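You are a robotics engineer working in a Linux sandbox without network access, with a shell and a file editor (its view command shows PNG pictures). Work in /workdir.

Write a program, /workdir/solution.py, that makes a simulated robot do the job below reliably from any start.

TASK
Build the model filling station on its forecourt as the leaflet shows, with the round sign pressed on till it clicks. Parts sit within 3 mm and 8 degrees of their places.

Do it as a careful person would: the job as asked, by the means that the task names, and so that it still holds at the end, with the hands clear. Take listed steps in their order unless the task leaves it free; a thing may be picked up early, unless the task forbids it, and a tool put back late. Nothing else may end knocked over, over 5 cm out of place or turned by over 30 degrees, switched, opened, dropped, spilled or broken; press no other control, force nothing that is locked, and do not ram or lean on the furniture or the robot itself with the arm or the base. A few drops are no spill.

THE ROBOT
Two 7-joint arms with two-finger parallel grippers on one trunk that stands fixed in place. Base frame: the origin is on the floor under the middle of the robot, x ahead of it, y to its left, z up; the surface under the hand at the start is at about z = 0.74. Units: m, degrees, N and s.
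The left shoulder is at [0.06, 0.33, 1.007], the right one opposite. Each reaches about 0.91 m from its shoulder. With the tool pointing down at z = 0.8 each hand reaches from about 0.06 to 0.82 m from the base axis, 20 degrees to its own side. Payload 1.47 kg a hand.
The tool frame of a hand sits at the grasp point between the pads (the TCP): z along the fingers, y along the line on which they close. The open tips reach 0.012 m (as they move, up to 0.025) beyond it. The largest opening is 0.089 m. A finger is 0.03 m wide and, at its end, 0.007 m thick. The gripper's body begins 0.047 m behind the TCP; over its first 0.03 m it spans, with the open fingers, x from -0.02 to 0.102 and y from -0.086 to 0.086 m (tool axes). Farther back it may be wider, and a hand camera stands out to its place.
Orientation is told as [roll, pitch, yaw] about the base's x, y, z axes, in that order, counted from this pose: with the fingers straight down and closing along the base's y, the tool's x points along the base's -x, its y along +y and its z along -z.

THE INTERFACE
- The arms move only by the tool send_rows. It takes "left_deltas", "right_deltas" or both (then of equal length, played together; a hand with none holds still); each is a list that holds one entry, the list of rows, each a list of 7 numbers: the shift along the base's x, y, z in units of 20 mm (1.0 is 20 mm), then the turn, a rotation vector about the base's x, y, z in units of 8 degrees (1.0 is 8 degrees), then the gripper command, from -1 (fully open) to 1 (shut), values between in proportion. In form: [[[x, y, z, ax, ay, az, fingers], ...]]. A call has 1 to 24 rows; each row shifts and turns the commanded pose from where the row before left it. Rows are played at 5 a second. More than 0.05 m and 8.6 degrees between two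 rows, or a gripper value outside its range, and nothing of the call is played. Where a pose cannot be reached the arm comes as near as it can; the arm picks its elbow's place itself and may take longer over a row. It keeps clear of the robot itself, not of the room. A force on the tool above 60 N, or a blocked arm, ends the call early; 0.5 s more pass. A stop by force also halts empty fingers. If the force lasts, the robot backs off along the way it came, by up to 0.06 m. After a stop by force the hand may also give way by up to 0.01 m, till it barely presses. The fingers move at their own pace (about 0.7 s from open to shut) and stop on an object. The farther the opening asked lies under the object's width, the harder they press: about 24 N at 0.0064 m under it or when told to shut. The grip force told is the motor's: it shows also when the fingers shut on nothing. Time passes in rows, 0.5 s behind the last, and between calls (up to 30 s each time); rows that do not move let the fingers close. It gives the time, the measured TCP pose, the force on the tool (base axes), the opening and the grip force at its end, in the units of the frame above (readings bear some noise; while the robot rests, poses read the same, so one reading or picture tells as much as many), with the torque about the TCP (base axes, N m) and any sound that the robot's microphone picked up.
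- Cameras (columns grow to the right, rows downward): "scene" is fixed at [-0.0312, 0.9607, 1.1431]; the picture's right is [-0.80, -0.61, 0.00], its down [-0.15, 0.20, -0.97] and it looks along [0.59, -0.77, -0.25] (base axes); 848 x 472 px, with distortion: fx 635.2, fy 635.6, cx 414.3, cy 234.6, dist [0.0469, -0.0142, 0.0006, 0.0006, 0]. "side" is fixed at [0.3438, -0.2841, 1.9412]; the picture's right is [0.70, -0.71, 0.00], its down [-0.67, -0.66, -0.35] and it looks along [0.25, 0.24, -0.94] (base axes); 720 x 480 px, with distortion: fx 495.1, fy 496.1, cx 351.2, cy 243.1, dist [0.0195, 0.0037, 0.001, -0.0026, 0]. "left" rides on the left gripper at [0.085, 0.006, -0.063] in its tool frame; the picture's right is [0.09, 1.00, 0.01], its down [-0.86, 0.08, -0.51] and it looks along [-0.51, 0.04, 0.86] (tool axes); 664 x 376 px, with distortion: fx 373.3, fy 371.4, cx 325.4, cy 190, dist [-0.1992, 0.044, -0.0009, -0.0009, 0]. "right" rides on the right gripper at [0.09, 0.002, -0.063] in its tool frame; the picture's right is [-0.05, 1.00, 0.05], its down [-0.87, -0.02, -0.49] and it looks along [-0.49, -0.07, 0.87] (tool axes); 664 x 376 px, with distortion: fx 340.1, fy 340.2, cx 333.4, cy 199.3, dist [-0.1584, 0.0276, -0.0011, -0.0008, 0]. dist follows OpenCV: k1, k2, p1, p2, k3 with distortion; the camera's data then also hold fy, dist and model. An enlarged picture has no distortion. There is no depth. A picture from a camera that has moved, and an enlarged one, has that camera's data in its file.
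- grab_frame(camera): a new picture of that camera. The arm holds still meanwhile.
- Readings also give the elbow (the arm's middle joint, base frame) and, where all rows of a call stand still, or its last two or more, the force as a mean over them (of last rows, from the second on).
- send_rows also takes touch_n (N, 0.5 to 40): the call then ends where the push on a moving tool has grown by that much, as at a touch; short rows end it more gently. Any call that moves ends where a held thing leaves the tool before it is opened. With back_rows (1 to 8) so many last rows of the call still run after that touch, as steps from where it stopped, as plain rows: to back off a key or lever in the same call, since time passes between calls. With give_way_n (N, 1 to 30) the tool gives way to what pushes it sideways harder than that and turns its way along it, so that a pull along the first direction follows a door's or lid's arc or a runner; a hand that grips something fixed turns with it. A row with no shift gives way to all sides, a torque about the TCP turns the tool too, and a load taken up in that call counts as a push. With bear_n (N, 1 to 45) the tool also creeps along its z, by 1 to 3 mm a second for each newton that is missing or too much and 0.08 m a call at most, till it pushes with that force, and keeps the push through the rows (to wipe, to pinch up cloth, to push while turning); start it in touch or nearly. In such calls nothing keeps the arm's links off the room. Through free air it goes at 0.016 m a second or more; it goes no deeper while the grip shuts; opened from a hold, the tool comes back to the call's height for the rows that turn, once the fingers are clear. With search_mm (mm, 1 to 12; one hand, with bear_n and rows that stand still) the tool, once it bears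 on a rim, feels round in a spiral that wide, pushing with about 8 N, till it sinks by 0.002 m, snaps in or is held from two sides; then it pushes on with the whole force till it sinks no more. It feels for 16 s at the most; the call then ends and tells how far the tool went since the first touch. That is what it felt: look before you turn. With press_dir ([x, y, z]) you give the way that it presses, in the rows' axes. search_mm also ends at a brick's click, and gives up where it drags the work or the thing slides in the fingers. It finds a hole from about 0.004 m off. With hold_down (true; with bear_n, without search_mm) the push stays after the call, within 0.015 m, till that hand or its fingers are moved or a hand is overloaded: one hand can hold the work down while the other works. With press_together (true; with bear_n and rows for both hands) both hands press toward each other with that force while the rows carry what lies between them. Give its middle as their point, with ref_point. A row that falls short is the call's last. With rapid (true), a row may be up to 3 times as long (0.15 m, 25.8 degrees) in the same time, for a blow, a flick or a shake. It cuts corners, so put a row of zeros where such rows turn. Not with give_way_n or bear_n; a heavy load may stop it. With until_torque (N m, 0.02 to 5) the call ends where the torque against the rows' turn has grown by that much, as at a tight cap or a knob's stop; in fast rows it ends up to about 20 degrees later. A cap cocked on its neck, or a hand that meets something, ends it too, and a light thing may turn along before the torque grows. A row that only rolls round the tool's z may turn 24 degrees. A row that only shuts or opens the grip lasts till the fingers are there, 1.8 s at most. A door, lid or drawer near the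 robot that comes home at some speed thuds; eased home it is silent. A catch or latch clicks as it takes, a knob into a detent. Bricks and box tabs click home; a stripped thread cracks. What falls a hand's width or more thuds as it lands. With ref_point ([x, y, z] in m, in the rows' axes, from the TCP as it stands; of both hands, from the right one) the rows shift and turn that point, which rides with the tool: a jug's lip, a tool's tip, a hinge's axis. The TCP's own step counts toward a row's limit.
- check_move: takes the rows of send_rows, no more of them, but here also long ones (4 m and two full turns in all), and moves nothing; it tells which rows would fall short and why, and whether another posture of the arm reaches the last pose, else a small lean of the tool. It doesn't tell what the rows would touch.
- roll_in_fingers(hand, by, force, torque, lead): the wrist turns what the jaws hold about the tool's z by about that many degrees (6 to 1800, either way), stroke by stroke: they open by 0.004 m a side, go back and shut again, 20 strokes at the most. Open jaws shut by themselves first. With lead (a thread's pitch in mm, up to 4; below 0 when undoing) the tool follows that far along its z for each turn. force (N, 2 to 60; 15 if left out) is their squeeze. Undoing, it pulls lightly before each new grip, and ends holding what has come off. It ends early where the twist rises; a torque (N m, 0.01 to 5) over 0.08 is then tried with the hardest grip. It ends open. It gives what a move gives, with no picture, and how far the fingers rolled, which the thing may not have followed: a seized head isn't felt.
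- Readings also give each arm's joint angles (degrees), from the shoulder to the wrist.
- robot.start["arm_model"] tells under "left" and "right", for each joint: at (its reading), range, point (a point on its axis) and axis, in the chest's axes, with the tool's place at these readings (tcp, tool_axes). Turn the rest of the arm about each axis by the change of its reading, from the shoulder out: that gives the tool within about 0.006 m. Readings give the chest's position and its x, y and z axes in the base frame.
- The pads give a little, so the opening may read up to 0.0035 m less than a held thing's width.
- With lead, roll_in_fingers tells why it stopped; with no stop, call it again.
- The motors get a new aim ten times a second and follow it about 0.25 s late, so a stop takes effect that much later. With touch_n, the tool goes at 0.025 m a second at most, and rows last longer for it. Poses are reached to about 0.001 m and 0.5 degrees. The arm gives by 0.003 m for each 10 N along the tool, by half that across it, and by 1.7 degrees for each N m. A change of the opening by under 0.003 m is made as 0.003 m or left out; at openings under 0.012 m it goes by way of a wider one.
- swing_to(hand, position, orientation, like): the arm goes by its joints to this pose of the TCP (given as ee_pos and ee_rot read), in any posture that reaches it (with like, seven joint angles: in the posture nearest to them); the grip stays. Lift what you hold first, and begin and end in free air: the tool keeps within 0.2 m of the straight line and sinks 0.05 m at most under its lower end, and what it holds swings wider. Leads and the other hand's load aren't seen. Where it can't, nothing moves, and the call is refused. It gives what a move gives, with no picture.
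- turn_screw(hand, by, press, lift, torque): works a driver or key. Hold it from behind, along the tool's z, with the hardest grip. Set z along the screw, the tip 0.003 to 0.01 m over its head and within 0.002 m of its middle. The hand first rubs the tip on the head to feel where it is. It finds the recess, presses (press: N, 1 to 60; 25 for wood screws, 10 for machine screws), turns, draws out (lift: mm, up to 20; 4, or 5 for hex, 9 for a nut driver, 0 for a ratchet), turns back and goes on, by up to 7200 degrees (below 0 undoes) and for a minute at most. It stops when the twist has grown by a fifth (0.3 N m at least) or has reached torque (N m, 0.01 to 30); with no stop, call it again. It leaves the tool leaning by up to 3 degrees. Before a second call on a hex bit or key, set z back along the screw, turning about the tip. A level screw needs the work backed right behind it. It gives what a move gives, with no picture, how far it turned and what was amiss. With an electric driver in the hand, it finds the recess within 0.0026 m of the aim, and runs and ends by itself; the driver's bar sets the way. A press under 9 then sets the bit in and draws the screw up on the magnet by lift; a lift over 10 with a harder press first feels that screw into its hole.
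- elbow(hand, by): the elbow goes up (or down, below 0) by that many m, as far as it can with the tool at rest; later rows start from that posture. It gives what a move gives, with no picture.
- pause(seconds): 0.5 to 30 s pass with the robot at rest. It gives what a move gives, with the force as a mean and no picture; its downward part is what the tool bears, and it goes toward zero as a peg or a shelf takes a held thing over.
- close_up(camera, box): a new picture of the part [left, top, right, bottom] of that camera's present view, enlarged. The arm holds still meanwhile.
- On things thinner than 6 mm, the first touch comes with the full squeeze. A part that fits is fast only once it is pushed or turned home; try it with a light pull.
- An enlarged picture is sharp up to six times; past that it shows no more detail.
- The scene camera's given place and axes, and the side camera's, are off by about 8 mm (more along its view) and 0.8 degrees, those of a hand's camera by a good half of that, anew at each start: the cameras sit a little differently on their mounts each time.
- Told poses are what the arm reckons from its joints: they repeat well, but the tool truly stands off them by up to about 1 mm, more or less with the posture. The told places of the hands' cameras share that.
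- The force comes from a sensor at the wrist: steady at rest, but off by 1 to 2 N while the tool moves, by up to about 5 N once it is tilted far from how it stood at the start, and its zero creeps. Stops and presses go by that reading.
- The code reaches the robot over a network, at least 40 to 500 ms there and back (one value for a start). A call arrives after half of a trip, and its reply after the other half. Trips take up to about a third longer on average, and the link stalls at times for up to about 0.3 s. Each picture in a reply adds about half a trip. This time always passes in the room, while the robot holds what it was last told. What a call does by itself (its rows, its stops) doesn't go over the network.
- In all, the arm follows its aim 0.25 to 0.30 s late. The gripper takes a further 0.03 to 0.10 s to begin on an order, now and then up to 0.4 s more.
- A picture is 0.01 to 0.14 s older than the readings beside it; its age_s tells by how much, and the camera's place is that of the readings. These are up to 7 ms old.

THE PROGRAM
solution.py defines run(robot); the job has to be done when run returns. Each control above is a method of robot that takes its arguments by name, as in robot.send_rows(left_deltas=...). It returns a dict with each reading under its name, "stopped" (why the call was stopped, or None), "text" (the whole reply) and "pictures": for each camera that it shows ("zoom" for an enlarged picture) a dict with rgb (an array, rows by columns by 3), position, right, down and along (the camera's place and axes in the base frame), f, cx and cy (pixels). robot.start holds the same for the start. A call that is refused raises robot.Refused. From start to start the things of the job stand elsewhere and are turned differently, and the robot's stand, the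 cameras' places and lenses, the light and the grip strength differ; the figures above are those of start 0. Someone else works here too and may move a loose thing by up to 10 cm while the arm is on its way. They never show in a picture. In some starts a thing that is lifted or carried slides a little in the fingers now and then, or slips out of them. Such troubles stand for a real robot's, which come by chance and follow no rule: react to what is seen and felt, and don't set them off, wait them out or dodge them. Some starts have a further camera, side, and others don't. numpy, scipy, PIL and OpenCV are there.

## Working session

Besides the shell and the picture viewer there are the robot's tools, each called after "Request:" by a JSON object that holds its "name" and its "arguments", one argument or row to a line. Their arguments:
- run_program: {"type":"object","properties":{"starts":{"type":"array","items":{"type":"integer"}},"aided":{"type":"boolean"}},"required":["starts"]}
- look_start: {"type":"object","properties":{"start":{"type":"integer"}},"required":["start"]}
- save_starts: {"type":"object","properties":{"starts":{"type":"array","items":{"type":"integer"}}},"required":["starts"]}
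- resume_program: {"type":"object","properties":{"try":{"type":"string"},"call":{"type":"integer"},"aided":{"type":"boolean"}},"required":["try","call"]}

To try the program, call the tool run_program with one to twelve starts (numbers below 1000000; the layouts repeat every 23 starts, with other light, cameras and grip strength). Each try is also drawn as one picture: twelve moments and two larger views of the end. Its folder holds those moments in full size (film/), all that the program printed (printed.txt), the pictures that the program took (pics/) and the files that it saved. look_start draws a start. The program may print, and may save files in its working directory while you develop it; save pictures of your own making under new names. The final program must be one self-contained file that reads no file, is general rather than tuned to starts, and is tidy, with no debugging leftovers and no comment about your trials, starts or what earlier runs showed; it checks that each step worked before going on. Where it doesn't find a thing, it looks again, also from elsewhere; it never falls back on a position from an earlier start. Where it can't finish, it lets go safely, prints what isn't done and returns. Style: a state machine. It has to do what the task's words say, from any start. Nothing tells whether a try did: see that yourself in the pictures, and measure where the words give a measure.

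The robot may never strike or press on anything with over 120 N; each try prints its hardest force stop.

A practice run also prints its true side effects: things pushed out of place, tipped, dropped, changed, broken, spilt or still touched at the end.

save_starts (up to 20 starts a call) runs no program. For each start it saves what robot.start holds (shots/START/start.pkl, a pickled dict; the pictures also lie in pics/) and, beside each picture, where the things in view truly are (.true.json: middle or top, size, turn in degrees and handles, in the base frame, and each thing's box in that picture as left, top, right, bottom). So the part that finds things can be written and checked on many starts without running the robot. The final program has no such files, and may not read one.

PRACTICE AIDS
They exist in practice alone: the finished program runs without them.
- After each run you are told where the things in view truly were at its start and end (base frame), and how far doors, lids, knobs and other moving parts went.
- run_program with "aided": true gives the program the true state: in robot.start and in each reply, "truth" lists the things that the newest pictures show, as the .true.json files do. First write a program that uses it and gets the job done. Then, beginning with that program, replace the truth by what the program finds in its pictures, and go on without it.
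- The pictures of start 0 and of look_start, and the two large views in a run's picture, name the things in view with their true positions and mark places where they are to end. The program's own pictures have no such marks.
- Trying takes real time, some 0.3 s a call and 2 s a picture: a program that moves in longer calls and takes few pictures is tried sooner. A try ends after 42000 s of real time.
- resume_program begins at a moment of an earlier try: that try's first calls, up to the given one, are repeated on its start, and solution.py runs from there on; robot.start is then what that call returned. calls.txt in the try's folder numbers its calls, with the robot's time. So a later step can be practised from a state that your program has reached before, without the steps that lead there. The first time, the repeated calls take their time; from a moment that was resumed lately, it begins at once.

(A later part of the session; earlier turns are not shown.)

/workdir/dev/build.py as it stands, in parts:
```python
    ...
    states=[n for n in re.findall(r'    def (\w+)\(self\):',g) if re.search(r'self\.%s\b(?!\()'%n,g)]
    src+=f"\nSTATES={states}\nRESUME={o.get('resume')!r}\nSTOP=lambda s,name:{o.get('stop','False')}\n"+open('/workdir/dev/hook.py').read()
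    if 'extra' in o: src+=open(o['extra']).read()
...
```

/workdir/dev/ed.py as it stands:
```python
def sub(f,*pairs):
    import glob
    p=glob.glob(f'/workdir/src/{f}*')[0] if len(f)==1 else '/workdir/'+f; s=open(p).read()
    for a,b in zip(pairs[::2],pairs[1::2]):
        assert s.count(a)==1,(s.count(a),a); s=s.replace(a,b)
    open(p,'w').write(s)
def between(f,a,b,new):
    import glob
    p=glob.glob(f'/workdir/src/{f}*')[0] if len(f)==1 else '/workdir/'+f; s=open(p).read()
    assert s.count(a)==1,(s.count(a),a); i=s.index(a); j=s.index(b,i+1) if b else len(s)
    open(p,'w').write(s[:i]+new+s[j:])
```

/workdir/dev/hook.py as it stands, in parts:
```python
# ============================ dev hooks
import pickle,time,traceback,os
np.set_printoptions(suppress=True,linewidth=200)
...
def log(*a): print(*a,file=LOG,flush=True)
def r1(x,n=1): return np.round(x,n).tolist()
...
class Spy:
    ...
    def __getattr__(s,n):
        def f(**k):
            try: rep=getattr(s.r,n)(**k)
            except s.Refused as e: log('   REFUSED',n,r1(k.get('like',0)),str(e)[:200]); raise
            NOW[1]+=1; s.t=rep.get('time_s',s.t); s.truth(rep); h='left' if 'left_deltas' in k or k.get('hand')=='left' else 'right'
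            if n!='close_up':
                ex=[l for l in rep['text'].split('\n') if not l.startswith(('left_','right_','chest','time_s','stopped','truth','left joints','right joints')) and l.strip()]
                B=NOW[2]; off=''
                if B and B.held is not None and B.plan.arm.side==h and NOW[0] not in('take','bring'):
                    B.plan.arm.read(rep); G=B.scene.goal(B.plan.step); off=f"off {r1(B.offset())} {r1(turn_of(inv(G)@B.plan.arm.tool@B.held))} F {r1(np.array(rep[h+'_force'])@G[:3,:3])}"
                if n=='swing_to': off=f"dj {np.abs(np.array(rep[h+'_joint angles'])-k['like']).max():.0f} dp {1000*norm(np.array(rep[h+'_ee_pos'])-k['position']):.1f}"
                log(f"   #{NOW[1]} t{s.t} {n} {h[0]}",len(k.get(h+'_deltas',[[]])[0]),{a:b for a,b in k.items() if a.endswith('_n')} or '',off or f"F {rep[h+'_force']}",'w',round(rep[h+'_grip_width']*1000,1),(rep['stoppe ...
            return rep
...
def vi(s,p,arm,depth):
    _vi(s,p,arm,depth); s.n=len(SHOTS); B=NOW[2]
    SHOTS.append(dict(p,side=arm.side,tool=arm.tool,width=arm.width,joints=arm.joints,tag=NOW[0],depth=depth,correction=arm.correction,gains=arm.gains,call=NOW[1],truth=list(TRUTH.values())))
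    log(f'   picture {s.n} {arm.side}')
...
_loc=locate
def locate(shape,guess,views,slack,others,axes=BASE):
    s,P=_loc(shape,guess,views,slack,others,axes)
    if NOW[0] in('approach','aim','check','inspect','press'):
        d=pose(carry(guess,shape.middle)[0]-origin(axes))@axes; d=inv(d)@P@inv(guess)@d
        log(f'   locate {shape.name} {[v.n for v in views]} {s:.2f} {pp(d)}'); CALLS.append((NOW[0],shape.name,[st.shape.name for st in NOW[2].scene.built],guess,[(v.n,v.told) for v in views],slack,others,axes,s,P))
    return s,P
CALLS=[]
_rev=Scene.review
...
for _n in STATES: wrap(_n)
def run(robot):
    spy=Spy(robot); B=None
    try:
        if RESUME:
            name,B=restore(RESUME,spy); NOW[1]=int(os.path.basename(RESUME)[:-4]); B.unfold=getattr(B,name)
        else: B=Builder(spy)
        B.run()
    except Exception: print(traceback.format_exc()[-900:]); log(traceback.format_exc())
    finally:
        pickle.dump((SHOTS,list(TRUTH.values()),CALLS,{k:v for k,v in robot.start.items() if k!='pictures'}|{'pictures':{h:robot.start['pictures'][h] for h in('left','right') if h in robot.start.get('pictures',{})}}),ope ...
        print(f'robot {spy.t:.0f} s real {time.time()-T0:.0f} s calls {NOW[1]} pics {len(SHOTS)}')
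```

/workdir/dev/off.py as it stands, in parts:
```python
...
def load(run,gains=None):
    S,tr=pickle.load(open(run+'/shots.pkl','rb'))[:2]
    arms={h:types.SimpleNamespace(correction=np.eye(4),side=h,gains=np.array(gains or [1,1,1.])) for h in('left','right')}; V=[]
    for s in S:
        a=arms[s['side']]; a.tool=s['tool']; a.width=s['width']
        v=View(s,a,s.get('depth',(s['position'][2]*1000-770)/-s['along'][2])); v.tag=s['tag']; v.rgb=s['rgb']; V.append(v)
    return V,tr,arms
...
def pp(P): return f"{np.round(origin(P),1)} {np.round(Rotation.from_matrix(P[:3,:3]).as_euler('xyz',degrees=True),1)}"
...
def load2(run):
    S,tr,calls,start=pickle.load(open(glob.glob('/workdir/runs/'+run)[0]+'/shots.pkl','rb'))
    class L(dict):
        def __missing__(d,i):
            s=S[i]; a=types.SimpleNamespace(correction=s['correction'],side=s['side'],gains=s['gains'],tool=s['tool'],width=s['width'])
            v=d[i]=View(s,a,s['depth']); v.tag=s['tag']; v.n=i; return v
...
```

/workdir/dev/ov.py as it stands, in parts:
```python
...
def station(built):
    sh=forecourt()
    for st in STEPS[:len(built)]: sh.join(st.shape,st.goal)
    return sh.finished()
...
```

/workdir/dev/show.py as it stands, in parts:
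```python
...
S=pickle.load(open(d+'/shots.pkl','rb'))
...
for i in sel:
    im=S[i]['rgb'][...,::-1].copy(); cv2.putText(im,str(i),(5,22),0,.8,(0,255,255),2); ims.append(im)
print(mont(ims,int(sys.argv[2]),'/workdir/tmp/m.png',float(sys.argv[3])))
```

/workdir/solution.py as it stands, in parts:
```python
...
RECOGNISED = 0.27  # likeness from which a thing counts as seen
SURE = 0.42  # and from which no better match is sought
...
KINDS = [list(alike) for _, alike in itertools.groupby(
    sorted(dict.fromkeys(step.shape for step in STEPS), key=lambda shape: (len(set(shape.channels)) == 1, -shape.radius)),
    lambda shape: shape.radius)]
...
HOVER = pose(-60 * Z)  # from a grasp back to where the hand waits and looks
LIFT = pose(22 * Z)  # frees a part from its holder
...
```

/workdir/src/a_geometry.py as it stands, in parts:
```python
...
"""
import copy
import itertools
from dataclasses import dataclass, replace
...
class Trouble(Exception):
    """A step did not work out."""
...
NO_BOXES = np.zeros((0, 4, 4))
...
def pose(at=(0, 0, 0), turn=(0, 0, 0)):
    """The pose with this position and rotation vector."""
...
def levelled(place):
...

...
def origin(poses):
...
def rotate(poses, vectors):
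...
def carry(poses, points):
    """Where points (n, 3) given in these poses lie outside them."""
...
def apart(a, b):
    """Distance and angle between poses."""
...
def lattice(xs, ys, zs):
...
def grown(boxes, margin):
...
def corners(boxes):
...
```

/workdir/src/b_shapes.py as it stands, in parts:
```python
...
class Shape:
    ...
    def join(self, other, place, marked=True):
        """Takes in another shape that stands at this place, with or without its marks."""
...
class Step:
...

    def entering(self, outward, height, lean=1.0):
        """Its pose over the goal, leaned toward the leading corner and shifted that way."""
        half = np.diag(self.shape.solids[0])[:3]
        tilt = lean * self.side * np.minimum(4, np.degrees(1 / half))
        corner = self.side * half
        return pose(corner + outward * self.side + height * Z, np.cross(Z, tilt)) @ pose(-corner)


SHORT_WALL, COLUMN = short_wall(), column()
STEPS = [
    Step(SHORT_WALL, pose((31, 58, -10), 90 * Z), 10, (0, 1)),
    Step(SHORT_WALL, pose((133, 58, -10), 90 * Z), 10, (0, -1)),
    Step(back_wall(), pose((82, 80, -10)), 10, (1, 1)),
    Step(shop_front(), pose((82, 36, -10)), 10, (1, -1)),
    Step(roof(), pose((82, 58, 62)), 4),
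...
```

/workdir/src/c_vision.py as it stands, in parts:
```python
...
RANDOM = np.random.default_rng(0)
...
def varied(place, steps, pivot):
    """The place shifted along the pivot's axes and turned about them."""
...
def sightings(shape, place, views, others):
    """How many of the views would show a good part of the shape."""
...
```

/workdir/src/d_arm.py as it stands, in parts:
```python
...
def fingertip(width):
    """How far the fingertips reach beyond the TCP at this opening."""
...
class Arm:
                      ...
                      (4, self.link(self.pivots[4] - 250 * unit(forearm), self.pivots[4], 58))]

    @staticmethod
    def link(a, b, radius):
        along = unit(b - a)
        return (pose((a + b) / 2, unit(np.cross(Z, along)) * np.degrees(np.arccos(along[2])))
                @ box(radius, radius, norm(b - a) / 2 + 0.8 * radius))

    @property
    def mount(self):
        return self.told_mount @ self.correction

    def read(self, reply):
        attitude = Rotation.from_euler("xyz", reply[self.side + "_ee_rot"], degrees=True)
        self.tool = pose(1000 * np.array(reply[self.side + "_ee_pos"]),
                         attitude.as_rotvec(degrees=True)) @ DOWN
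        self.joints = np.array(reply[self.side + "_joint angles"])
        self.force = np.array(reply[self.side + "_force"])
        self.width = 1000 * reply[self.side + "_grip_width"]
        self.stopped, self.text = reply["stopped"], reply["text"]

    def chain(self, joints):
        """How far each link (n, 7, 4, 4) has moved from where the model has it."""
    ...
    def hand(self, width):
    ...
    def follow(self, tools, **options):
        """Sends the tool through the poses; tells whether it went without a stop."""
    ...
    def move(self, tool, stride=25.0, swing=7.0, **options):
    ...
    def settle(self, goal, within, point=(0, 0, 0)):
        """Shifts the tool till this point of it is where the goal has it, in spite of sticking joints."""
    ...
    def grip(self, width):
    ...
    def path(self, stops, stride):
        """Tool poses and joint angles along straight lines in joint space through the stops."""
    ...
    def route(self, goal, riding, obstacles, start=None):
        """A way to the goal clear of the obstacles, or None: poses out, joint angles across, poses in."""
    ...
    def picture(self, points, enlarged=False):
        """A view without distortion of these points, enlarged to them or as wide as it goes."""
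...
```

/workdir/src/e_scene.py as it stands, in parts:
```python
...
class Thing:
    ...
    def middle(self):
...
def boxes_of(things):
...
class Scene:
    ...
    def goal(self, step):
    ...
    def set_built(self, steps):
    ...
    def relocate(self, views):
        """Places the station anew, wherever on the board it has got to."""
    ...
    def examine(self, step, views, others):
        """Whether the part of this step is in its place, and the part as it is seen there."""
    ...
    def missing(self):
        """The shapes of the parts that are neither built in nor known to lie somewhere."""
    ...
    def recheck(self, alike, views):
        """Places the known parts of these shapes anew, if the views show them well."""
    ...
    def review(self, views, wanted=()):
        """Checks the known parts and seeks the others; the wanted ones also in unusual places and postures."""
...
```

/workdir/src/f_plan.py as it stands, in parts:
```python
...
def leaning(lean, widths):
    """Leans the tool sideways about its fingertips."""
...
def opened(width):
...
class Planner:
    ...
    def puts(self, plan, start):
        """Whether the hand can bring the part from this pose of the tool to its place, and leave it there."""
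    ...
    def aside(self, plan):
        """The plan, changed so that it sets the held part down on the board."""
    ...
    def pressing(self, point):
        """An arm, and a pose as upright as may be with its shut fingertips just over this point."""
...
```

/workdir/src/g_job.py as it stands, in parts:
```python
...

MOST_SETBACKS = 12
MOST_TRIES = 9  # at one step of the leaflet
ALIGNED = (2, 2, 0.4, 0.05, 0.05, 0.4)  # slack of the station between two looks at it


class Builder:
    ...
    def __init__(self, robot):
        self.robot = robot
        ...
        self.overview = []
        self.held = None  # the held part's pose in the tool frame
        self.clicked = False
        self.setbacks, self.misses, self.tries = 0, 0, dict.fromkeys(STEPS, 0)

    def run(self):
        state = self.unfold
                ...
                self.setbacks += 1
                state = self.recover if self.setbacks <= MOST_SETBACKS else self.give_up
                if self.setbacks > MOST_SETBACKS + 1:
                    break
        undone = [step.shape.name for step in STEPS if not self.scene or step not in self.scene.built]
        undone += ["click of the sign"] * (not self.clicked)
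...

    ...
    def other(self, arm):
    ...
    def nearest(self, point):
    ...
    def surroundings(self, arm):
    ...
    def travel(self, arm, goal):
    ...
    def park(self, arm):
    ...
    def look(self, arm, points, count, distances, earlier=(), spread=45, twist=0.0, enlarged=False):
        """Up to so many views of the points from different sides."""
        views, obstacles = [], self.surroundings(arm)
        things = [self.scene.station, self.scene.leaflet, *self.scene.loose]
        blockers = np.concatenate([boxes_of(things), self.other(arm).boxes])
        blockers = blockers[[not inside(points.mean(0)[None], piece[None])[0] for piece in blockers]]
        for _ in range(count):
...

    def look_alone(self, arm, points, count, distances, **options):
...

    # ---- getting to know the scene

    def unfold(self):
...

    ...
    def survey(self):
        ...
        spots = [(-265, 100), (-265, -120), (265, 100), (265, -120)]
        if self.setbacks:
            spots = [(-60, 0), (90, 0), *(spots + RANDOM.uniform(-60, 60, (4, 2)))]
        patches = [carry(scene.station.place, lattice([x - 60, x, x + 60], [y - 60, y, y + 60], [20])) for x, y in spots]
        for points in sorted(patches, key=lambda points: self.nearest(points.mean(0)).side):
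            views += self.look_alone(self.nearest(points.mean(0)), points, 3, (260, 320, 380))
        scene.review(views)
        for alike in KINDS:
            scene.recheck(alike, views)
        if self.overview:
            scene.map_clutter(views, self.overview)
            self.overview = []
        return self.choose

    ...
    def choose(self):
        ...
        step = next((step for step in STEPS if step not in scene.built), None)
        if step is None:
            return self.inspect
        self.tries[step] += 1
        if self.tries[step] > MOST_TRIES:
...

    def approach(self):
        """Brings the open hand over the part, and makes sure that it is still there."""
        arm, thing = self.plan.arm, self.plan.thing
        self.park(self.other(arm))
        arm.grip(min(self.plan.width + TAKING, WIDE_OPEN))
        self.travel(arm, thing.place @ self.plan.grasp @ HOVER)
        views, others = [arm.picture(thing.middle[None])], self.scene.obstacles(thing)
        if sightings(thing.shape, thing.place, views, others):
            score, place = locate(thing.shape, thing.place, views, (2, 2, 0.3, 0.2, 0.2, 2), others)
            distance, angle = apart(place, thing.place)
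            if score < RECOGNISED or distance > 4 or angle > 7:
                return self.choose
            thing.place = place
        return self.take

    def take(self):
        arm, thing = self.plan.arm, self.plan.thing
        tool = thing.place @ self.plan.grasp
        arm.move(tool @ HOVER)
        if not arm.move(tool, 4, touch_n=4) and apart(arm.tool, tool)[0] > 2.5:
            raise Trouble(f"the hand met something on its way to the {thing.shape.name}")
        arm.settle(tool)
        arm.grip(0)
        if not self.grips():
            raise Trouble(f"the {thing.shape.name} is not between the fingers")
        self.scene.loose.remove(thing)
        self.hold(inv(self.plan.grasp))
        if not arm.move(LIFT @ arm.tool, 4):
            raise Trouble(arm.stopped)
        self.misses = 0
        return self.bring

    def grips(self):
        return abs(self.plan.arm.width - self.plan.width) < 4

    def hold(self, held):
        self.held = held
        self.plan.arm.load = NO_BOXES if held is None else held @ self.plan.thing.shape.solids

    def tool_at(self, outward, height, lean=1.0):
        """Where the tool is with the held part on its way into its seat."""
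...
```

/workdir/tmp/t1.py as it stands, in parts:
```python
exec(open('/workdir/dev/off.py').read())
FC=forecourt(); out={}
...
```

```bash
cd /workdir && python3 - <<'E'
import sys; sys.path.insert(0,'dev')
from ed import *
sub('g','MOST_SETBACKS = 12','MOST_SETBACKS = 20',
'''                state = self.recover if self.setbacks <= MOST_SETBACKS else self.give_up
                if self.setbacks > MOST_SETBACKS + 1:
                    break
''','''                fallbacks = {self.give_up: self.finish, self.finish: None}
                state = fallbacks.get(state, self.recover if self.setbacks <= MOST_SETBACKS else self.give_up)
''','''        views, obstacles = [], self.surroundings(arm)
        things = [self.scene.station, self.scene.leaflet, *self.scene.loose]
        blockers = np.concatenate([boxes_of(things), self.other(arm).boxes])
''','''        other, views = self.other(arm), []
        withdrawn = pose(rotate(other.tool, origin(HOVER))) @ other.boxes
        obstacles = np.concatenate([self.surroundings(arm), grown(other.boxes, 30), grown(withdrawn, 15)])
        blockers = np.concatenate([self.scene.obstacles(), other.boxes])
''','''        scene.review(views)
        for alike in KINDS:
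            scene.recheck(alike, views)
''','''        scene.review(views)
        for alike in KINDS:
            scene.recheck(alike, views)
        if self.setbacks and scene.missing():
            scene.review(views, scene.missing())
''','''        if self.setbacks:
            spots = [(-60, 0), (90, 0), *(spots + RANDOM.uniform(-60, 60, (4, 2)))]
''','''        if self.setbacks:
            views = self.look_over_station()
            spots = spots + RANDOM.uniform(-60, 60, (4, 2))
''','''    # ---- getting to know the scene
''','''    def look_over_station(self):
        """Views of the station, by which it is placed anew and rid of the parts that are not in their places."""
        scene = self.scene
        points = carry(scene.station.place, lattice([-110, 0, 120], [-70, 0, 70], [110]))
        views = self.look_alone(self.nearest(points.mean(0)), points - 70 * Z, 4, (300, 350, 400), spread=60)
        scene.relocate(views)
        scene.set_built([step for step in scene.built if scene.examine(step, views, NO_BOXES)[0]])
        return views

    # ---- getting to know the scene
''')
between('g','    def approach(self):','def run(robot)','''    def approach(self):
        """Brings the open hand over the part, and makes sure that it is still there."""
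        arm, thing = self.plan.arm, self.plan.thing
        self.park(self.other(arm))
        arm.grip(opened(self.plan.width))
        self.travel(arm, self.plan.take @ HOVER)
        views, others = [arm.picture(thing.middle[None])], self.scene.obstacles(thing)
        if sightings(thing.shape, thing.place, views, others):
            score, place = locate(thing.shape, thing.place, views, (2, 2, 0.3, 0.2, 0.2, 2), others)
            distance, angle = apart(place, thing.place)
            if score < 0.45 * thing.score or distance > 4 or angle > 7:
                return self.choose
            thing.place = place
        return self.take

    def take(self):
        plan, arm, thing = self.plan, self.plan.arm, self.plan.thing
        arm.move(plan.take @ HOVER)
        if not arm.move(plan.take, 4, touch_n=4) and apart(arm.tool, plan.take)[0] > 2.5:
            raise Trouble(f"the hand met something on its way to the {thing.shape.name}")
        arm.settle(plan.take, 0.7)
        arm.grip(0)
        if not -4 < arm.width - plan.width < 8:
            raise Trouble(f"the {thing.shape.name} is not between the fingers")
        self.scene.loose.remove(thing)
        self.hold(plan.grasp @ leaning(plan.lean / 2, plan.width))
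        self.misses = 0
        if not arm.move(LIFT @ arm.tool, 4):
            raise Trouble(arm.stopped)
        return self.bring

    def hold(self, grasp):
        """Notes how the part sits in the fingers, if it is still there."""
        plan = self.plan
        plan.arm.load = NO_BOXES
        if plan.arm.width < 3.5:
            raise Trouble(f"the {plan.thing.shape.name} has slipped out")
        plan.grasp, plan.width = grasp, plan.arm.width
        plan.arm.load = inv(grasp) @ plan.thing.shape.solids

    @property
    def carried(self):
        """The pose of the held part."""
        return self.plan.arm.tool @ inv(self.plan.grasp)

    def offset(self):
        """Where the leading corner of the held part is, counted from where it belongs."""
        step = self.plan.step
        return carry(inv(self.scene.goal(step)) @ self.carried, step.corner)[0] - step.corner

    def tool_at(self, outward, height, lean=1.0):
        """Where the tool is with the held part on its way into its seat."""
        step = self.plan.step
        return self.scene.goal(step) @ step.entering(outward, height, lean) @ self.plan.grasp

    def bring(self):
        self.park(self.other(self.plan.arm))
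        self.travel(self.plan.arm, self.tool_at(10, self.plan.step.depth + WAITING))
        return self.aim

    def second_view(self, earlier):
        """What the free hand sees of the held part and of the station under it."""
        step, helper = self.plan.step, self.other(self.plan.arm)
        part = carry(self.carried, step.shape.spots[:40, 0] + step.shape.spots[:40, 1])
        around = (origin(step.goal) + lattice([-90, 0, 90], [-70, 0, 70], [0])).clip((-150, -95, 6), (150, 95, 6))
        points = np.concatenate([part, carry(self.scene.station.place, around)])
        return self.look(helper, points, 1, (280, 350, 430), [earlier], 70, enlarged=True)

    def register(self, views):
        """Makes the views agree on the station, as the first of them places it."""
        station, others = self.scene.station, np.concatenate([self.plan.arm.boxes, boxes_of(self.scene.loose)])
        found = [locate(station.shape, station.place, [view], slack, others) for view, slack in zip(views, DRIFTS)]
        if max(score for score, _ in found) < RECOGNISED:
            raise Trouble("the forecourt is not where it was")
        if found[0][0] > SURE:
            station.place = levelled(found[0][1])
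        for view, (score, seen) in zip(views[1:], found[1:]):
            if score > RECOGNISED:
                view.told = station.place @ inv(seen) @ view.told
        return station.shape, station.place, DRIFTS[0], others, pose(origin(self.scene.goal(self.plan.step)))

    def find_in_hand(self, views):
        """Where the views show the held part, even if it has slid or turned in the fingers."""
        plan, arm, shape = self.plan, self.plan.arm, self.plan.thing.shape
        others = np.concatenate([self.scene.obstacles(), arm.tool @ arm.hand(arm.width + 2)])
        pads, play = arm.tool @ pose((fingertip(arm.width) - 8) * Z), shape.play + abs(plan.lean) / 2

        def fit(slide, turn):
            slack = (slide, 0.5, slide, play, 1.5 * slide, play)
            score, place = locate(shape, varied(self.carried, np.r_[0, 0, 0, turn * Y], pads), views, slack, others, pads)
            return score * (1 - 0.02 * slide - 0.002 * abs(turn)), place

        found = [fit(1.5, 0), fit(7, 0)]
        if max(found[0][0], found[1][0]) < SURE:
            found += [fit(7, turn) for turn in range(-75, 76, 15)]
        score, place = max(found, key=lambda pair: pair[0])
        if score < GLIMPSED:
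            raise Trouble(f"the {shape.name} is not to be seen in the hand")
        return shape, place, (1, 0.3, 1, play, 1, play), others, pads

    def aim(self):
        """Measures how the part sits in the fingers and where its seat is."""
        plan, arm, scene = self.plan, self.plan.arm, self.scene
        self.hold(plan.grasp)
        views = [arm.picture(origin(scene.goal(plan.step))[None])]
        views += self.second_view(views[0].camera)
        if plan.step in STEPS:
            station, place = reconcile([self.register(views), self.find_in_hand(views)], views)
            scene.station.place = levelled(station)
        else:
            place, = reconcile([self.find_in_hand(views)], views)
        self.hold(inv(place) @ arm.tool)
        distance, angle = apart(place, self.tool_at(10, plan.step.depth + WAITING) @ inv(plan.grasp))
        if distance < 7 and angle < 4:
            return self.lean_in if any(plan.step.lead) else self.lower
        if not self.planner.puts(plan, arm.tool):
            self.plan = self.planner.aside(plan)
        return self.bring

    def steer(self, outward, height, **options):
        """Brings the held part to this point of its way in, as exactly as the joints allow."""
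        arm, tool = self.plan.arm, self.tool_at(outward, height)
        if arm.move(tool, 1.5, 1.5, **options):
            arm.settle(tool, 0.45, carry(inv(self.plan.grasp), self.plan.step.corner))

    def sink(self, height, force, stride=1.0):
        """Lowers the held part to this height over its place, or till it bears with this force."""
        arm = self.plan.arm
        if self.offset()[2] > height:
            arm.move(pose((height - self.offset()[2]) * Z) @ arm.tool, stride, touch_n=force)
        self.hold(self.plan.grasp)

    def lean_in(self):
        """Dips one corner into the socket, slides it home and stands the part up."""
        arm, step = self.plan.arm, self.plan.step
        arm.move(self.tool_at(6, step.depth + 2.5), 4, 2)
        self.steer(-1.4 - 0.5 * self.misses, step.depth + 2.5, touch_n=2.5)
        self.sink(step.depth - 3, 2, 0.7)
        for beyond in (0.8, 1.6, 2.4):
            slide = rotate(self.scene.goal(step), (beyond * step.side - self.offset()) * [1, 1, 0])
            arm.follow(pose(np.outer(np.minimum(np.arange(1, 14) / 10, 1), slide)) @ arm.tool,
                       bear_n=3, give_way_n=2, press_dir=DOWNWARD)
            if self.offset()[2] < step.depth - 4.5:
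                across = rotate(self.scene.goal(step), self.offset().clip(-1, 1) * np.abs(step.side))
                arm.move(pose(across) @ self.tool_at(0, self.offset()[2] + 0.5, lean=0), swing=1.5)
                return self.seat
        return self.missed

    def lower(self):
        self.steer(0, self.plan.step.depth + 3, touch_n=4)
        return self.seat

    def seat(self):
        """Presses the part down, giving way to the sides, till it is at the bottom of its seat."""
        arm, step = self.plan.arm, self.plan.step
        self.sink(-3 if step.depth else -12, 3.5)
        if self.offset()[2] > 1.3 and step.depth:
            arm.follow(np.tile(arm.tool, (8, 1, 1)), bear_n=7, give_way_n=1.5, press_dir=DOWNWARD)
        if self.offset()[2] > (step.depth - 1 if step.clicks else 2.2) and step.depth:
            return self.missed
        return self.let_go

    def missed(self):
        """Draws the part out again, to aim anew or to take it with another grasp."""
        arm, step = self.plan.arm, self.plan.step
        arm.move(pose(Z * (step.depth + WAITING - self.offset()[2])) @ arm.tool, 3)
        arm.move(self.tool_at(10, step.depth + WAITING), 4, 2)
        self.misses += 1
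        if self.misses < 3:
            return self.aim
        self.plan = self.planner.aside(self.plan)
        return self.bring

    def let_go(self):
        arm, thing = self.plan.arm, self.plan.thing
        arm.grip(opened(self.plan.width))
        arm.load = NO_BOXES
        arm.move(arm.tool @ HOVER, 5)
        if self.plan.step in STEPS:
            return self.check
        thing.place = self.scene.goal(self.plan.step)
        self.scene.loose.insert(0, thing)
        return self.choose

    def check(self):
        """Makes sure that the part stands in its place."""
        arm, step, scene, helper = self.plan.arm, self.plan.step, self.scene, self.other(self.plan.arm)
        views = [arm.picture(origin(scene.goal(step))[None])]
        if max(apart(helper.tool, helper.home)) > 10:
            views.append(helper.picture(corners(grown(scene.goal(step) @ step.shape.solids, 45)), True))
        self.register(views)
        placed, seen = scene.examine(step, views, arm.boxes)
        if step.clicks and seen.score > GLIMPSED:
            placed, self.clicked = True, False
        scene.set_built(scene.built + [step])
        if not placed:
            raise Trouble(f"the {step.shape.name} seems not to be in its place")
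        return self.choose

    def press(self):
        """Presses on the top of the sign with shut fingers, ever harder, till it clicks."""
        step = next(step for step in STEPS if step.clicks)
        top = carry(self.scene.goal(step), step.shape.corners[:, 2].max() * Z)[0]
        arm, tool = self.planner.pressing(top)
        self.park(self.other(arm))
        arm.grip(0)
        self.travel(arm, tool)
        arm.settle(tool, 0.6)
        if arm.move(pose(-16 * Z) @ arm.tool, 1.5, touch_n=3):
            raise Trouble("the sign is not on its pole")
        for force in (12, 22, 32, 40, 45):
            arm.follow(np.tile(arm.tool, (8, 1, 1)), bear_n=force, press_dir=DOWNWARD)
            self.clicked = "click" in arm.text
            if self.clicked:
                break
        arm.move(pose(15 * Z) @ tool, 4)
        return self.choose

    def inspect(self):
        """Looks whether every part is still in its place."""
        self.look_over_station()
        return self.finish if len(self.scene.built) == len(STEPS) else self.survey

    def finish(self):
        for arm in self.arms:
            self.withdraw(arm)

    # ---- when something goes wrong

    def withdraw(self, arm):
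        """Opens the fingers and goes home, backing out first if the hand is hemmed in."""
        if arm.command == 1:
            arm.grip(opened(arm.width))
        for back in (arm.tool @ HOVER, pose(60 * Z) @ arm.tool @ HOVER):
            if not arm.route(arm.home, arm.riding, self.surroundings(arm)):
                arm.move(back, 5, touch_n=8)
        self.park(arm)

    def recover(self):
        """Gets the hands clear and looks at everything anew; a part that is still held is measured again."""
        if self.planner is None:
            self.scene = None
            return self.orient
        if self.plan and len(self.plan.arm.load):
            self.plan.arm.move(pose(8 * Z) @ self.plan.arm.tool, 3)
            if self.plan.arm.width > 3.5:
                return self.aim
            self.plan.arm.load = NO_BOXES
        for arm in sorted(self.arms, key=lambda arm: -origin(arm.tool)[2]):
            self.withdraw(arm)
        return self.survey

    def give_up(self):
        """Sets down what is still held."""
        if self.plan and len(self.plan.arm.load):
            with contextlib.suppress(Trouble, self.robot.Refused):
                self.plan = self.planner.aside(self.plan)
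                self.bring()
            self.plan.arm.move(pose(-300 * Z) @ self.plan.arm.tool, 3, touch_n=3.5)
        return self.finish


''')
sub('g','''ALIGNED = (2, 2, 0.4, 0.05, 0.05, 0.4)  # slack of the station between two looks at it
''','''DOWNWARD = [0, 0, -1]
# How far from its known place the working hand's camera, and the other one, may show the station.
DRIFTS = (1.2, 1.2, 0.4, 0.01, 0.01, 0.3), (2, 2, 1.5, 0.15, 0.15, 0.6)
''','''        if step is None:
            return self.inspect
''','''        if not self.clicked and any(done.clicks for done in scene.built):
            return self.press
        if step is None:
            return self.inspect
''','''        self.held = None  # the held part's pose in the tool frame
''','')
sub('g','''        arm.move(pose(15 * Z) @ tool, 4)
        return self.choose
''','''        arm.move(pose(15 * Z) @ tool, 4)
        if not self.clicked:
            raise Trouble("the sign does not click")
        return self.choose
''')
sub('a','import copy\n','import contextlib\nimport copy\n')
between('b','    def entering(','\n\nSHORT_WALL, COL','''    @property
    def corner(self):
        return self.side * np.diag(self.shape.solids[0])[:3]

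    def entering(self, outward, height, lean=1.0):
        """Its pose over the goal, leaned toward the leading corner and shifted that way."""
        tilt = lean * self.side * np.minimum(4, np.degrees(1 / np.diag(self.shape.solids[0])[:3]))
        return pose(self.corner + outward * self.side + height * Z, np.cross(Z, tilt)) @ pose(-self.corner)
''')
sub('dev/hook.py',"if B and B.held is not None and B.plan.arm.side==h","if B and B.plan and len(B.plan.arm.load) and B.plan.arm.side==h","inv(G)@B.plan.arm.tool@B.held","inv(G)@B.carried",
"                if n=='swing_to':","                if NOW[0]=='press': off=f\"off {r1(np.array(rep[h+'_ee_pos'])*1000)} F {rep[h+'_force']}\"\n                if n=='swing_to':")
between('dev/hook.py','def locate(','CALLS=[]','''def locate(shape,guess,views,slack,others,pivot=None):
    s,P=_loc(shape,guess,views,slack,others,pivot)
    if NOW[0] in('approach','aim','check','inspect','press') or sys._getframe(1).f_code.co_name in('examine','relocate'):
        d=pose(carry(guess,shape.middle)[0]) if pivot is None else pivot; d=inv(d)@P@inv(guess)@d
        log(f'   locate {shape.name} {[v.n for v in views]} {s:.2f} {pp(d)}'); CALLS.append((NOW[0],shape.name,[st.shape.name for st in NOW[2].scene.built],guess,[(v.n,v.told) for v in views],slack,others,pivot,s,P))
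    return s,P
_rec=reconcile
def reconcile(items,views):
    R=_rec(items,views); log('   reconcile',*[pp(inv(i[4])@P@inv(i[1])@i[4]) for i,P in zip(items,R)]); return R
''')
sub('dev/hook.py','import pickle,time,traceback,os','import pickle,time,traceback,os,sys',
"SHOTS.append(dict(p,side","SHOTS.append(dict(p,rgb=cv2.imencode('.jpg',p['rgb'],[cv2.IMWRITE_JPEG_QUALITY,95,cv2.IMWRITE_JPEG_SAMPLING_FACTOR,cv2.IMWRITE_JPEG_SAMPLING_FACTOR_444])[1],side")
sub('dev/off.py',"    class L(dict):","    for s in S:\n        if s['rgb'].ndim<3: s['rgb']=cv2.imdecode(s['rgb'],1)\n    class L(dict):")
sub('dev/show.py',"    im=S[i]['rgb'][...,::-1].copy()","    im=S[i]['rgb']; im=(im if im.ndim==3 else cv2.imdecode(im,1))[...,::-1].copy()")
sub('dev/ov.py',"sh.join(st.shape,st.goal)","sh.join(st.shape,st.goal,all(st.lead))")
E
python3 dev/build.py "stop=s.setbacks>2"
```

```text
1989 lines
```

Request:
{"name": "run_program", "arguments": {
  "starts": [0,10,13],
  "aided": true
}}

```text
start 0: the program ran to its end; ended at 219 s after 93 calls; force stops 0; side effects: fuelstop side0 is still touched; picture: runs/026_start0/film.png
truly, at the start (base frame, m): shop front middle [0.762, 0.267, 0.786], turned 94.0 degrees; long shop wall middle [0.657, 0.26, 0.786], turned -86.0 degrees; short shop wall middle [0.706, 0.304, 0.786], turned -176.0 degrees; short shop wall middle [0.726, 0.23, 0.786], turned -177.0 degrees; shop roof middle [0.545, 0.312, 0.757], turned 87.0 degrees; red fuel pump middle [0.668, -0.205, 0.777], turned 118.0 degrees; green fuel pump middle [0.674, -0.259, 0.777], turned -28.0 degrees; canopy column middle [0.786, -0.204, 0.798], turned 90.0 degrees; canopy column middle [0.781, -0.237, 0.798], turned 16.0 degrees; station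 canopy middle [0.605, -0.296, 0.754], turned 138.0 degrees; sign pole middle [0.81, -0.296, 0.798], turned 96.0 degrees; model taxi middle [0.406, 0.304, 0.756], turned -155.0 degrees; round sign middle [0.622, -0.224, 0.754], turned -103.0 degrees; plaster forecourt middle [0.626, -0.005, 0.758], turned -86.0 degrees; blue project board middle [0.656, -0.003, 0.75], turned -86.0 degrees
truly, at the end (base frame, m): shop front middle [0.762, 0.267, 0.786], turned 94.0 degrees; long shop wall middle [0.657, 0.26, 0.786], turned -86.0 degrees; short shop wall middle [0.684, -0.019, 0.818], turned 94.0 degrees; short shop wall middle [0.726, 0.23, 0.786], turned -177.0 degrees; shop roof middle [0.545, 0.312, 0.757], turned 87.0 degrees; red fuel pump middle [0.668, -0.205, 0.777], turned 118.0 degrees; green fuel pump middle [0.674, -0.259, 0.777], turned -28.0 degrees; canopy column middle [0.786, -0.204, 0.798], turned 90.0 degrees; canopy column middle [0.781, -0.237, 0.798], turned 16.0 degrees; station canopy middle [0.605, -0.296, 0.754], turned 138.0 degrees; sign pole middle [0.81, -0.296, 0.798], turned 96.0 degrees; model taxi middle [0.406, 0.304, 0.756], turned -155.0 degrees; round sign middle [0.622, -0.224, 0.754], turned -103.0 degrees; blue project board middle [0.656, -0.003, 0.75], turned -86.0 degrees; plaster forecourt middle [0.626, -0.005, 0.758], turned -86.0 degrees; club t-shirt middle [0.92, 0.05, 0.776], its own corners (two of the hem, then the upper outer ends) [[0.92, -0.031, 0.741], [0.896, 0.047, 0.741], [1.015, 0.076, 0.743], [0.857, -0.014, 0.744]], the middle of its top edge [0.964, 0.147, 0.741], 17% lying open
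Traceback (most recent call last):
  File "solution.py", line 1985, in run
    B.run()
    ~~~~~^^
  File "solution.py", line 1467, in run
    state = state()
  File "solution.py", line 1942, in g
    try: nxt=f(s)
             ~^^^
  File "solution.py", line 1711, in aim
    views += self.second_view(views[0].camera)
             ~~~~~~~~~~~~~~~~^^^^^^^^^^^^^^^^^
  File "solution.py", line 1669, in second_view
    part = carry(self.carried, step.shape.spots[:40, 0] + step.shape.spots[:40, 1])
  File "solution.py", line 76, in carry
    return rotate(poses, np.atleast_2d(points)) + origin(poses)[..., None, :]
           ~~~~~~^^^^^^^^^^^^^^^^^^^^^^^^^^^^^^
  File "solution.py", line 71, in rotate
    return vectors @ np.swapaxes(poses[..., :3, :3], -1, -2)
                                 ~~~~~^^^^^^^^^^^^^
TypeError: 'method' object is not subscriptable

robot 218 s real 274 s calls 93 pics 29

start 10: the program ran to its end; ended at 192 s after 94 calls; force stops 0; side effects: fuelstop side0 is still touched; picture: runs/026_start10/film.png
truly, at the start (base frame, m): shop front middle [0.657, 0.256, 0.794], turned 92.0 degrees; long shop wall middle [0.762, 0.259, 0.794], turned 92.0 degrees; short shop wall middle [0.708, 0.298, 0.794], turned -178.0 degrees; short shop wall middle [0.694, 0.199, 0.794], turned -168.0 degrees; shop roof middle [0.589, 0.254, 0.765], turned -70.0 degrees; red fuel pump middle [0.683, -0.271, 0.785], turned -47.0 degrees; green fuel pump middle [0.66, -0.236, 0.785], turned 99.0 degrees; canopy column middle [0.749, -0.236, 0.806], turned 79.0 degrees; canopy column middle [0.779, -0.245, 0.806], turned 109.0 degrees; station canopy middle [0.561, -0.27, 0.762], turned -121.0 degrees; sign pole middle [0.771, -0.343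, 0.806], turned 108.0 degrees; model taxi middle [0.508, 0.298, 0.772], turned 85.0 degrees; round sign middle [0.67, -0.308, 0.782], turned 150.0 degrees; model filling station leaflet middle [0.91, -0.364, 0.88], turned -88.0 degrees; plaster forecourt middle [0.614, -0.007, 0.766], turned -88.0 degrees
truly, at the end (base frame, m): shop front middle [0.657, 0.256, 0.794], turned 92.0 degrees; long shop wall middle [0.762, 0.259, 0.794], turned 92.0 degrees; short shop wall middle [0.672, -0.024, 0.826], turned 91.0 degrees; short shop wall middle [0.694, 0.199, 0.794], turned -168.0 degrees; shop roof middle [0.589, 0.254, 0.765], turned -70.0 degrees; red fuel pump middle [0.683, -0.271, 0.785], turned -47.0 degrees; green fuel pump middle [0.66, -0.236, 0.785], turned 99.0 degrees; canopy column middle [0.749, -0.236, 0.806], turned 79.0 degrees; canopy column middle [0.779, -0.245, 0.806], turned 109.0 degrees; station canopy middle [0.561, -0.27, 0.762], turned -121.0 degrees; sign pole middle [0.771, -0.343, 0.806], turned 108.0 degrees; model taxi middle [0.508, 0.298, 0.772], turned 85.0 degrees; round sign middle [0.67, -0.308, 0.782], turned 150.0 degrees; blue project board middle [0.644, -0.006, 0.758], turned -88.0 degrees; plaster forecourt middle [0.614, -0.007, 0.766], turned -88.0 degrees; club t-shirt middle [0.91, 0.035, 0.784], its own corners (two of the hem, then the upper outer ends) [[0.906, -0.047, 0.749], [0.886, 0.033, 0.749], [1.006, 0.056, 0.751], [0.844, -0.027, 0.752]], the middle of its top edge [0.959, 0.129, 0.749], 17% lying open
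Traceback (most recent call last):
  File "solution.py", line 1985, in run
    B.run()
    ~~~~~^^
  File "solution.py", line 1467, in run
    state = state()
  File "solution.py", line 1942, in g
    try: nxt=f(s)
             ~^^^
  File "solution.py", line 1711, in aim
    views += self.second_view(views[0].camera)
             ~~~~~~~~~~~~~~~~^^^^^^^^^^^^^^^^^
  File "solution.py", line 1669, in second_view
    part = carry(self.carried, step.shape.spots[:40, 0] + step.shape.spots[:40, 1])
  File "solution.py", line 76, in carry
    return rotate(poses, np.atleast_2d(points)) + origin(poses)[..., None, :]
           ~~~~~~^^^^^^^^^^^^^^^^^^^^^^^^^^^^^^
  File "solution.py", line 71, in rotate
    return vectors @ np.swapaxes(poses[..., :3, :3], -1, -2)
                                 ~~~~~^^^^^^^^^^^^^
TypeError: 'method' object is not subscriptable

robot 192 s real 251 s calls 94 pics 29

start 13: the program ran to its end; ended at 200 s after 97 calls; force stops 0; side effects: fuelstop side1 is still touched; picture: runs/026_start13/film.png
truly, at the start (base frame, m): shop front middle [0.724, 0.444, 0.776], turned -88.0 degrees; long shop wall middle [0.636, 0.421, 0.776], turned -88.0 degrees; short shop wall middle [0.666, 0.456, 0.776], turned -167.0 degrees; short shop wall middle [0.704, 0.371, 0.776], turned -180.0 degrees; shop roof middle [0.363, 0.389, 0.74], turned 100.0 degrees; red fuel pump middle [0.643, -0.105, 0.768], turned 143.0 degrees; green fuel pump middle [0.637, -0.035, 0.768], turned 118.0 degrees; canopy column middle [0.752, -0.067, 0.789], turned -176.0 degrees; canopy column middle [0.748, -0.103, 0.789], turned 92.0 degrees; station canopy middle [0.485, -0.154, 0.744], turned 129.0 degrees; sign pole middle [0.763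, -0.145, 0.788], turned 92.0 degrees; model taxi middle [0.564, 0.45, 0.755], turned -46.0 degrees; round sign middle [0.682, -0.078, 0.744], turned 90.0 degrees; plaster forecourt middle [0.594, 0.157, 0.748], turned -88.0 degrees; blue project board middle [0.624, 0.158, 0.74], turned -88.0 degrees
truly, at the end (base frame, m): shop front middle [0.724, 0.444, 0.776], turned -88.0 degrees; long shop wall middle [0.636, 0.421, 0.776], turned -88.0 degrees; short shop wall middle [0.666, 0.456, 0.776], turned -167.0 degrees; short shop wall middle [0.653, 0.142, 0.808], turned 92.0 degrees; shop roof middle [0.363, 0.389, 0.74], turned 100.0 degrees; red fuel pump middle [0.643, -0.105, 0.768], turned 143.0 degrees; green fuel pump middle [0.637, -0.035, 0.768], turned 118.0 degrees; canopy column middle [0.752, -0.067, 0.789], turned -176.0 degrees; canopy column middle [0.748, -0.103, 0.789], turned 92.0 degrees; station canopy middle [0.485, -0.154, 0.744], turned 129.0 degrees; sign pole middle [0.763, -0.145, 0.788], turned 92.0 degrees; model taxi middle [0.564, 0.45, 0.755], turned -46.0 degrees; round sign middle [0.682, -0.078, 0.744], turned 90.0 degrees; plaster forecourt middle [0.594, 0.157, 0.748], turned -88.0 degrees; blue project board middle [0.624, 0.158, 0.74], turned -88.0 degrees; club t-shirt middle [0.89, 0.2, 0.767], its own corners (two of the hem, then the upper outer ends) [[0.887, 0.119, 0.732], [0.866, 0.199, 0.732], [0.986, 0.223, 0.733], [0.825, 0.139, 0.734]], the middle of its top edge [0.938, 0.295, 0.732], 17% lying open
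Traceback (most recent call last):
  File "solution.py", line 1985, in run
    B.run()
    ~~~~~^^
  File "solution.py", line 1467, in run
    state = state()
  File "solution.py", line 1942, in g
    try: nxt=f(s)
             ~^^^
  File "solution.py", line 1711, in aim
    views += self.second_view(views[0].camera)
             ~~~~~~~~~~~~~~~~^^^^^^^^^^^^^^^^^
  File "solution.py", line 1669, in second_view
    part = carry(self.carried, step.shape.spots[:40, 0] + step.shape.spots[:40, 1])
  File "solution.py", line 76, in carry
    return rotate(poses, np.atleast_2d(points)) + origin(poses)[..., None, :]
           ~~~~~~^^^^^^^^^^^^^^^^^^^^^^^^^^^^^^
  File "solution.py", line 71, in rotate
    return vectors @ np.swapaxes(poses[..., :3, :3], -1, -2)
                                 ~~~~~^^^^^^^^^^^^^
TypeError: 'method' object is not subscriptable

robot 200 s real 263 s calls 97 pics 29
```

```bash
cd /workdir && ls && cat dev/build.py && wc -l src/*
```

```text
dev
pics
runs
shots
solution.py
src
start0
tmp
"""build.py [final] [stop=expr] [resume=path]"""
import sys,glob,re
src=''.join(open(f).read() for f in sorted(glob.glob('/workdir/src/*.py')))
o=dict(a.split('=',1) if '=' in a else (a,1) for a in sys.argv[1:])
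if 'final' not in o:
    g=open('/workdir/src/g_job.py').read()
    states=[n for n in re.findall(r'    def (\w+)\(self\):',g) if re.search(r'self\.%s\b(?!\()'%n,g)]
    src+=f"\nSTATES={states}\nRESUME={o.get('resume')!r}\nSTOP=lambda s,name:{o.get('stop','False')}\n"+open('/workdir/dev/hook.py').read()
    if 'extra' in o: src+=open(o['extra']).read()
open('/workdir/solution.py','w').write(src); compile(src,'s','exec'); print(len(src.splitlines()),'lines')
  153 src/a_geometry.py
  325 src/b_shapes.py
  259 src/c_vision.py
  260 src/d_arm.py
  215 src/e_scene.py
  228 src/f_plan.py
  431 src/g_job.py
 1871 total
```

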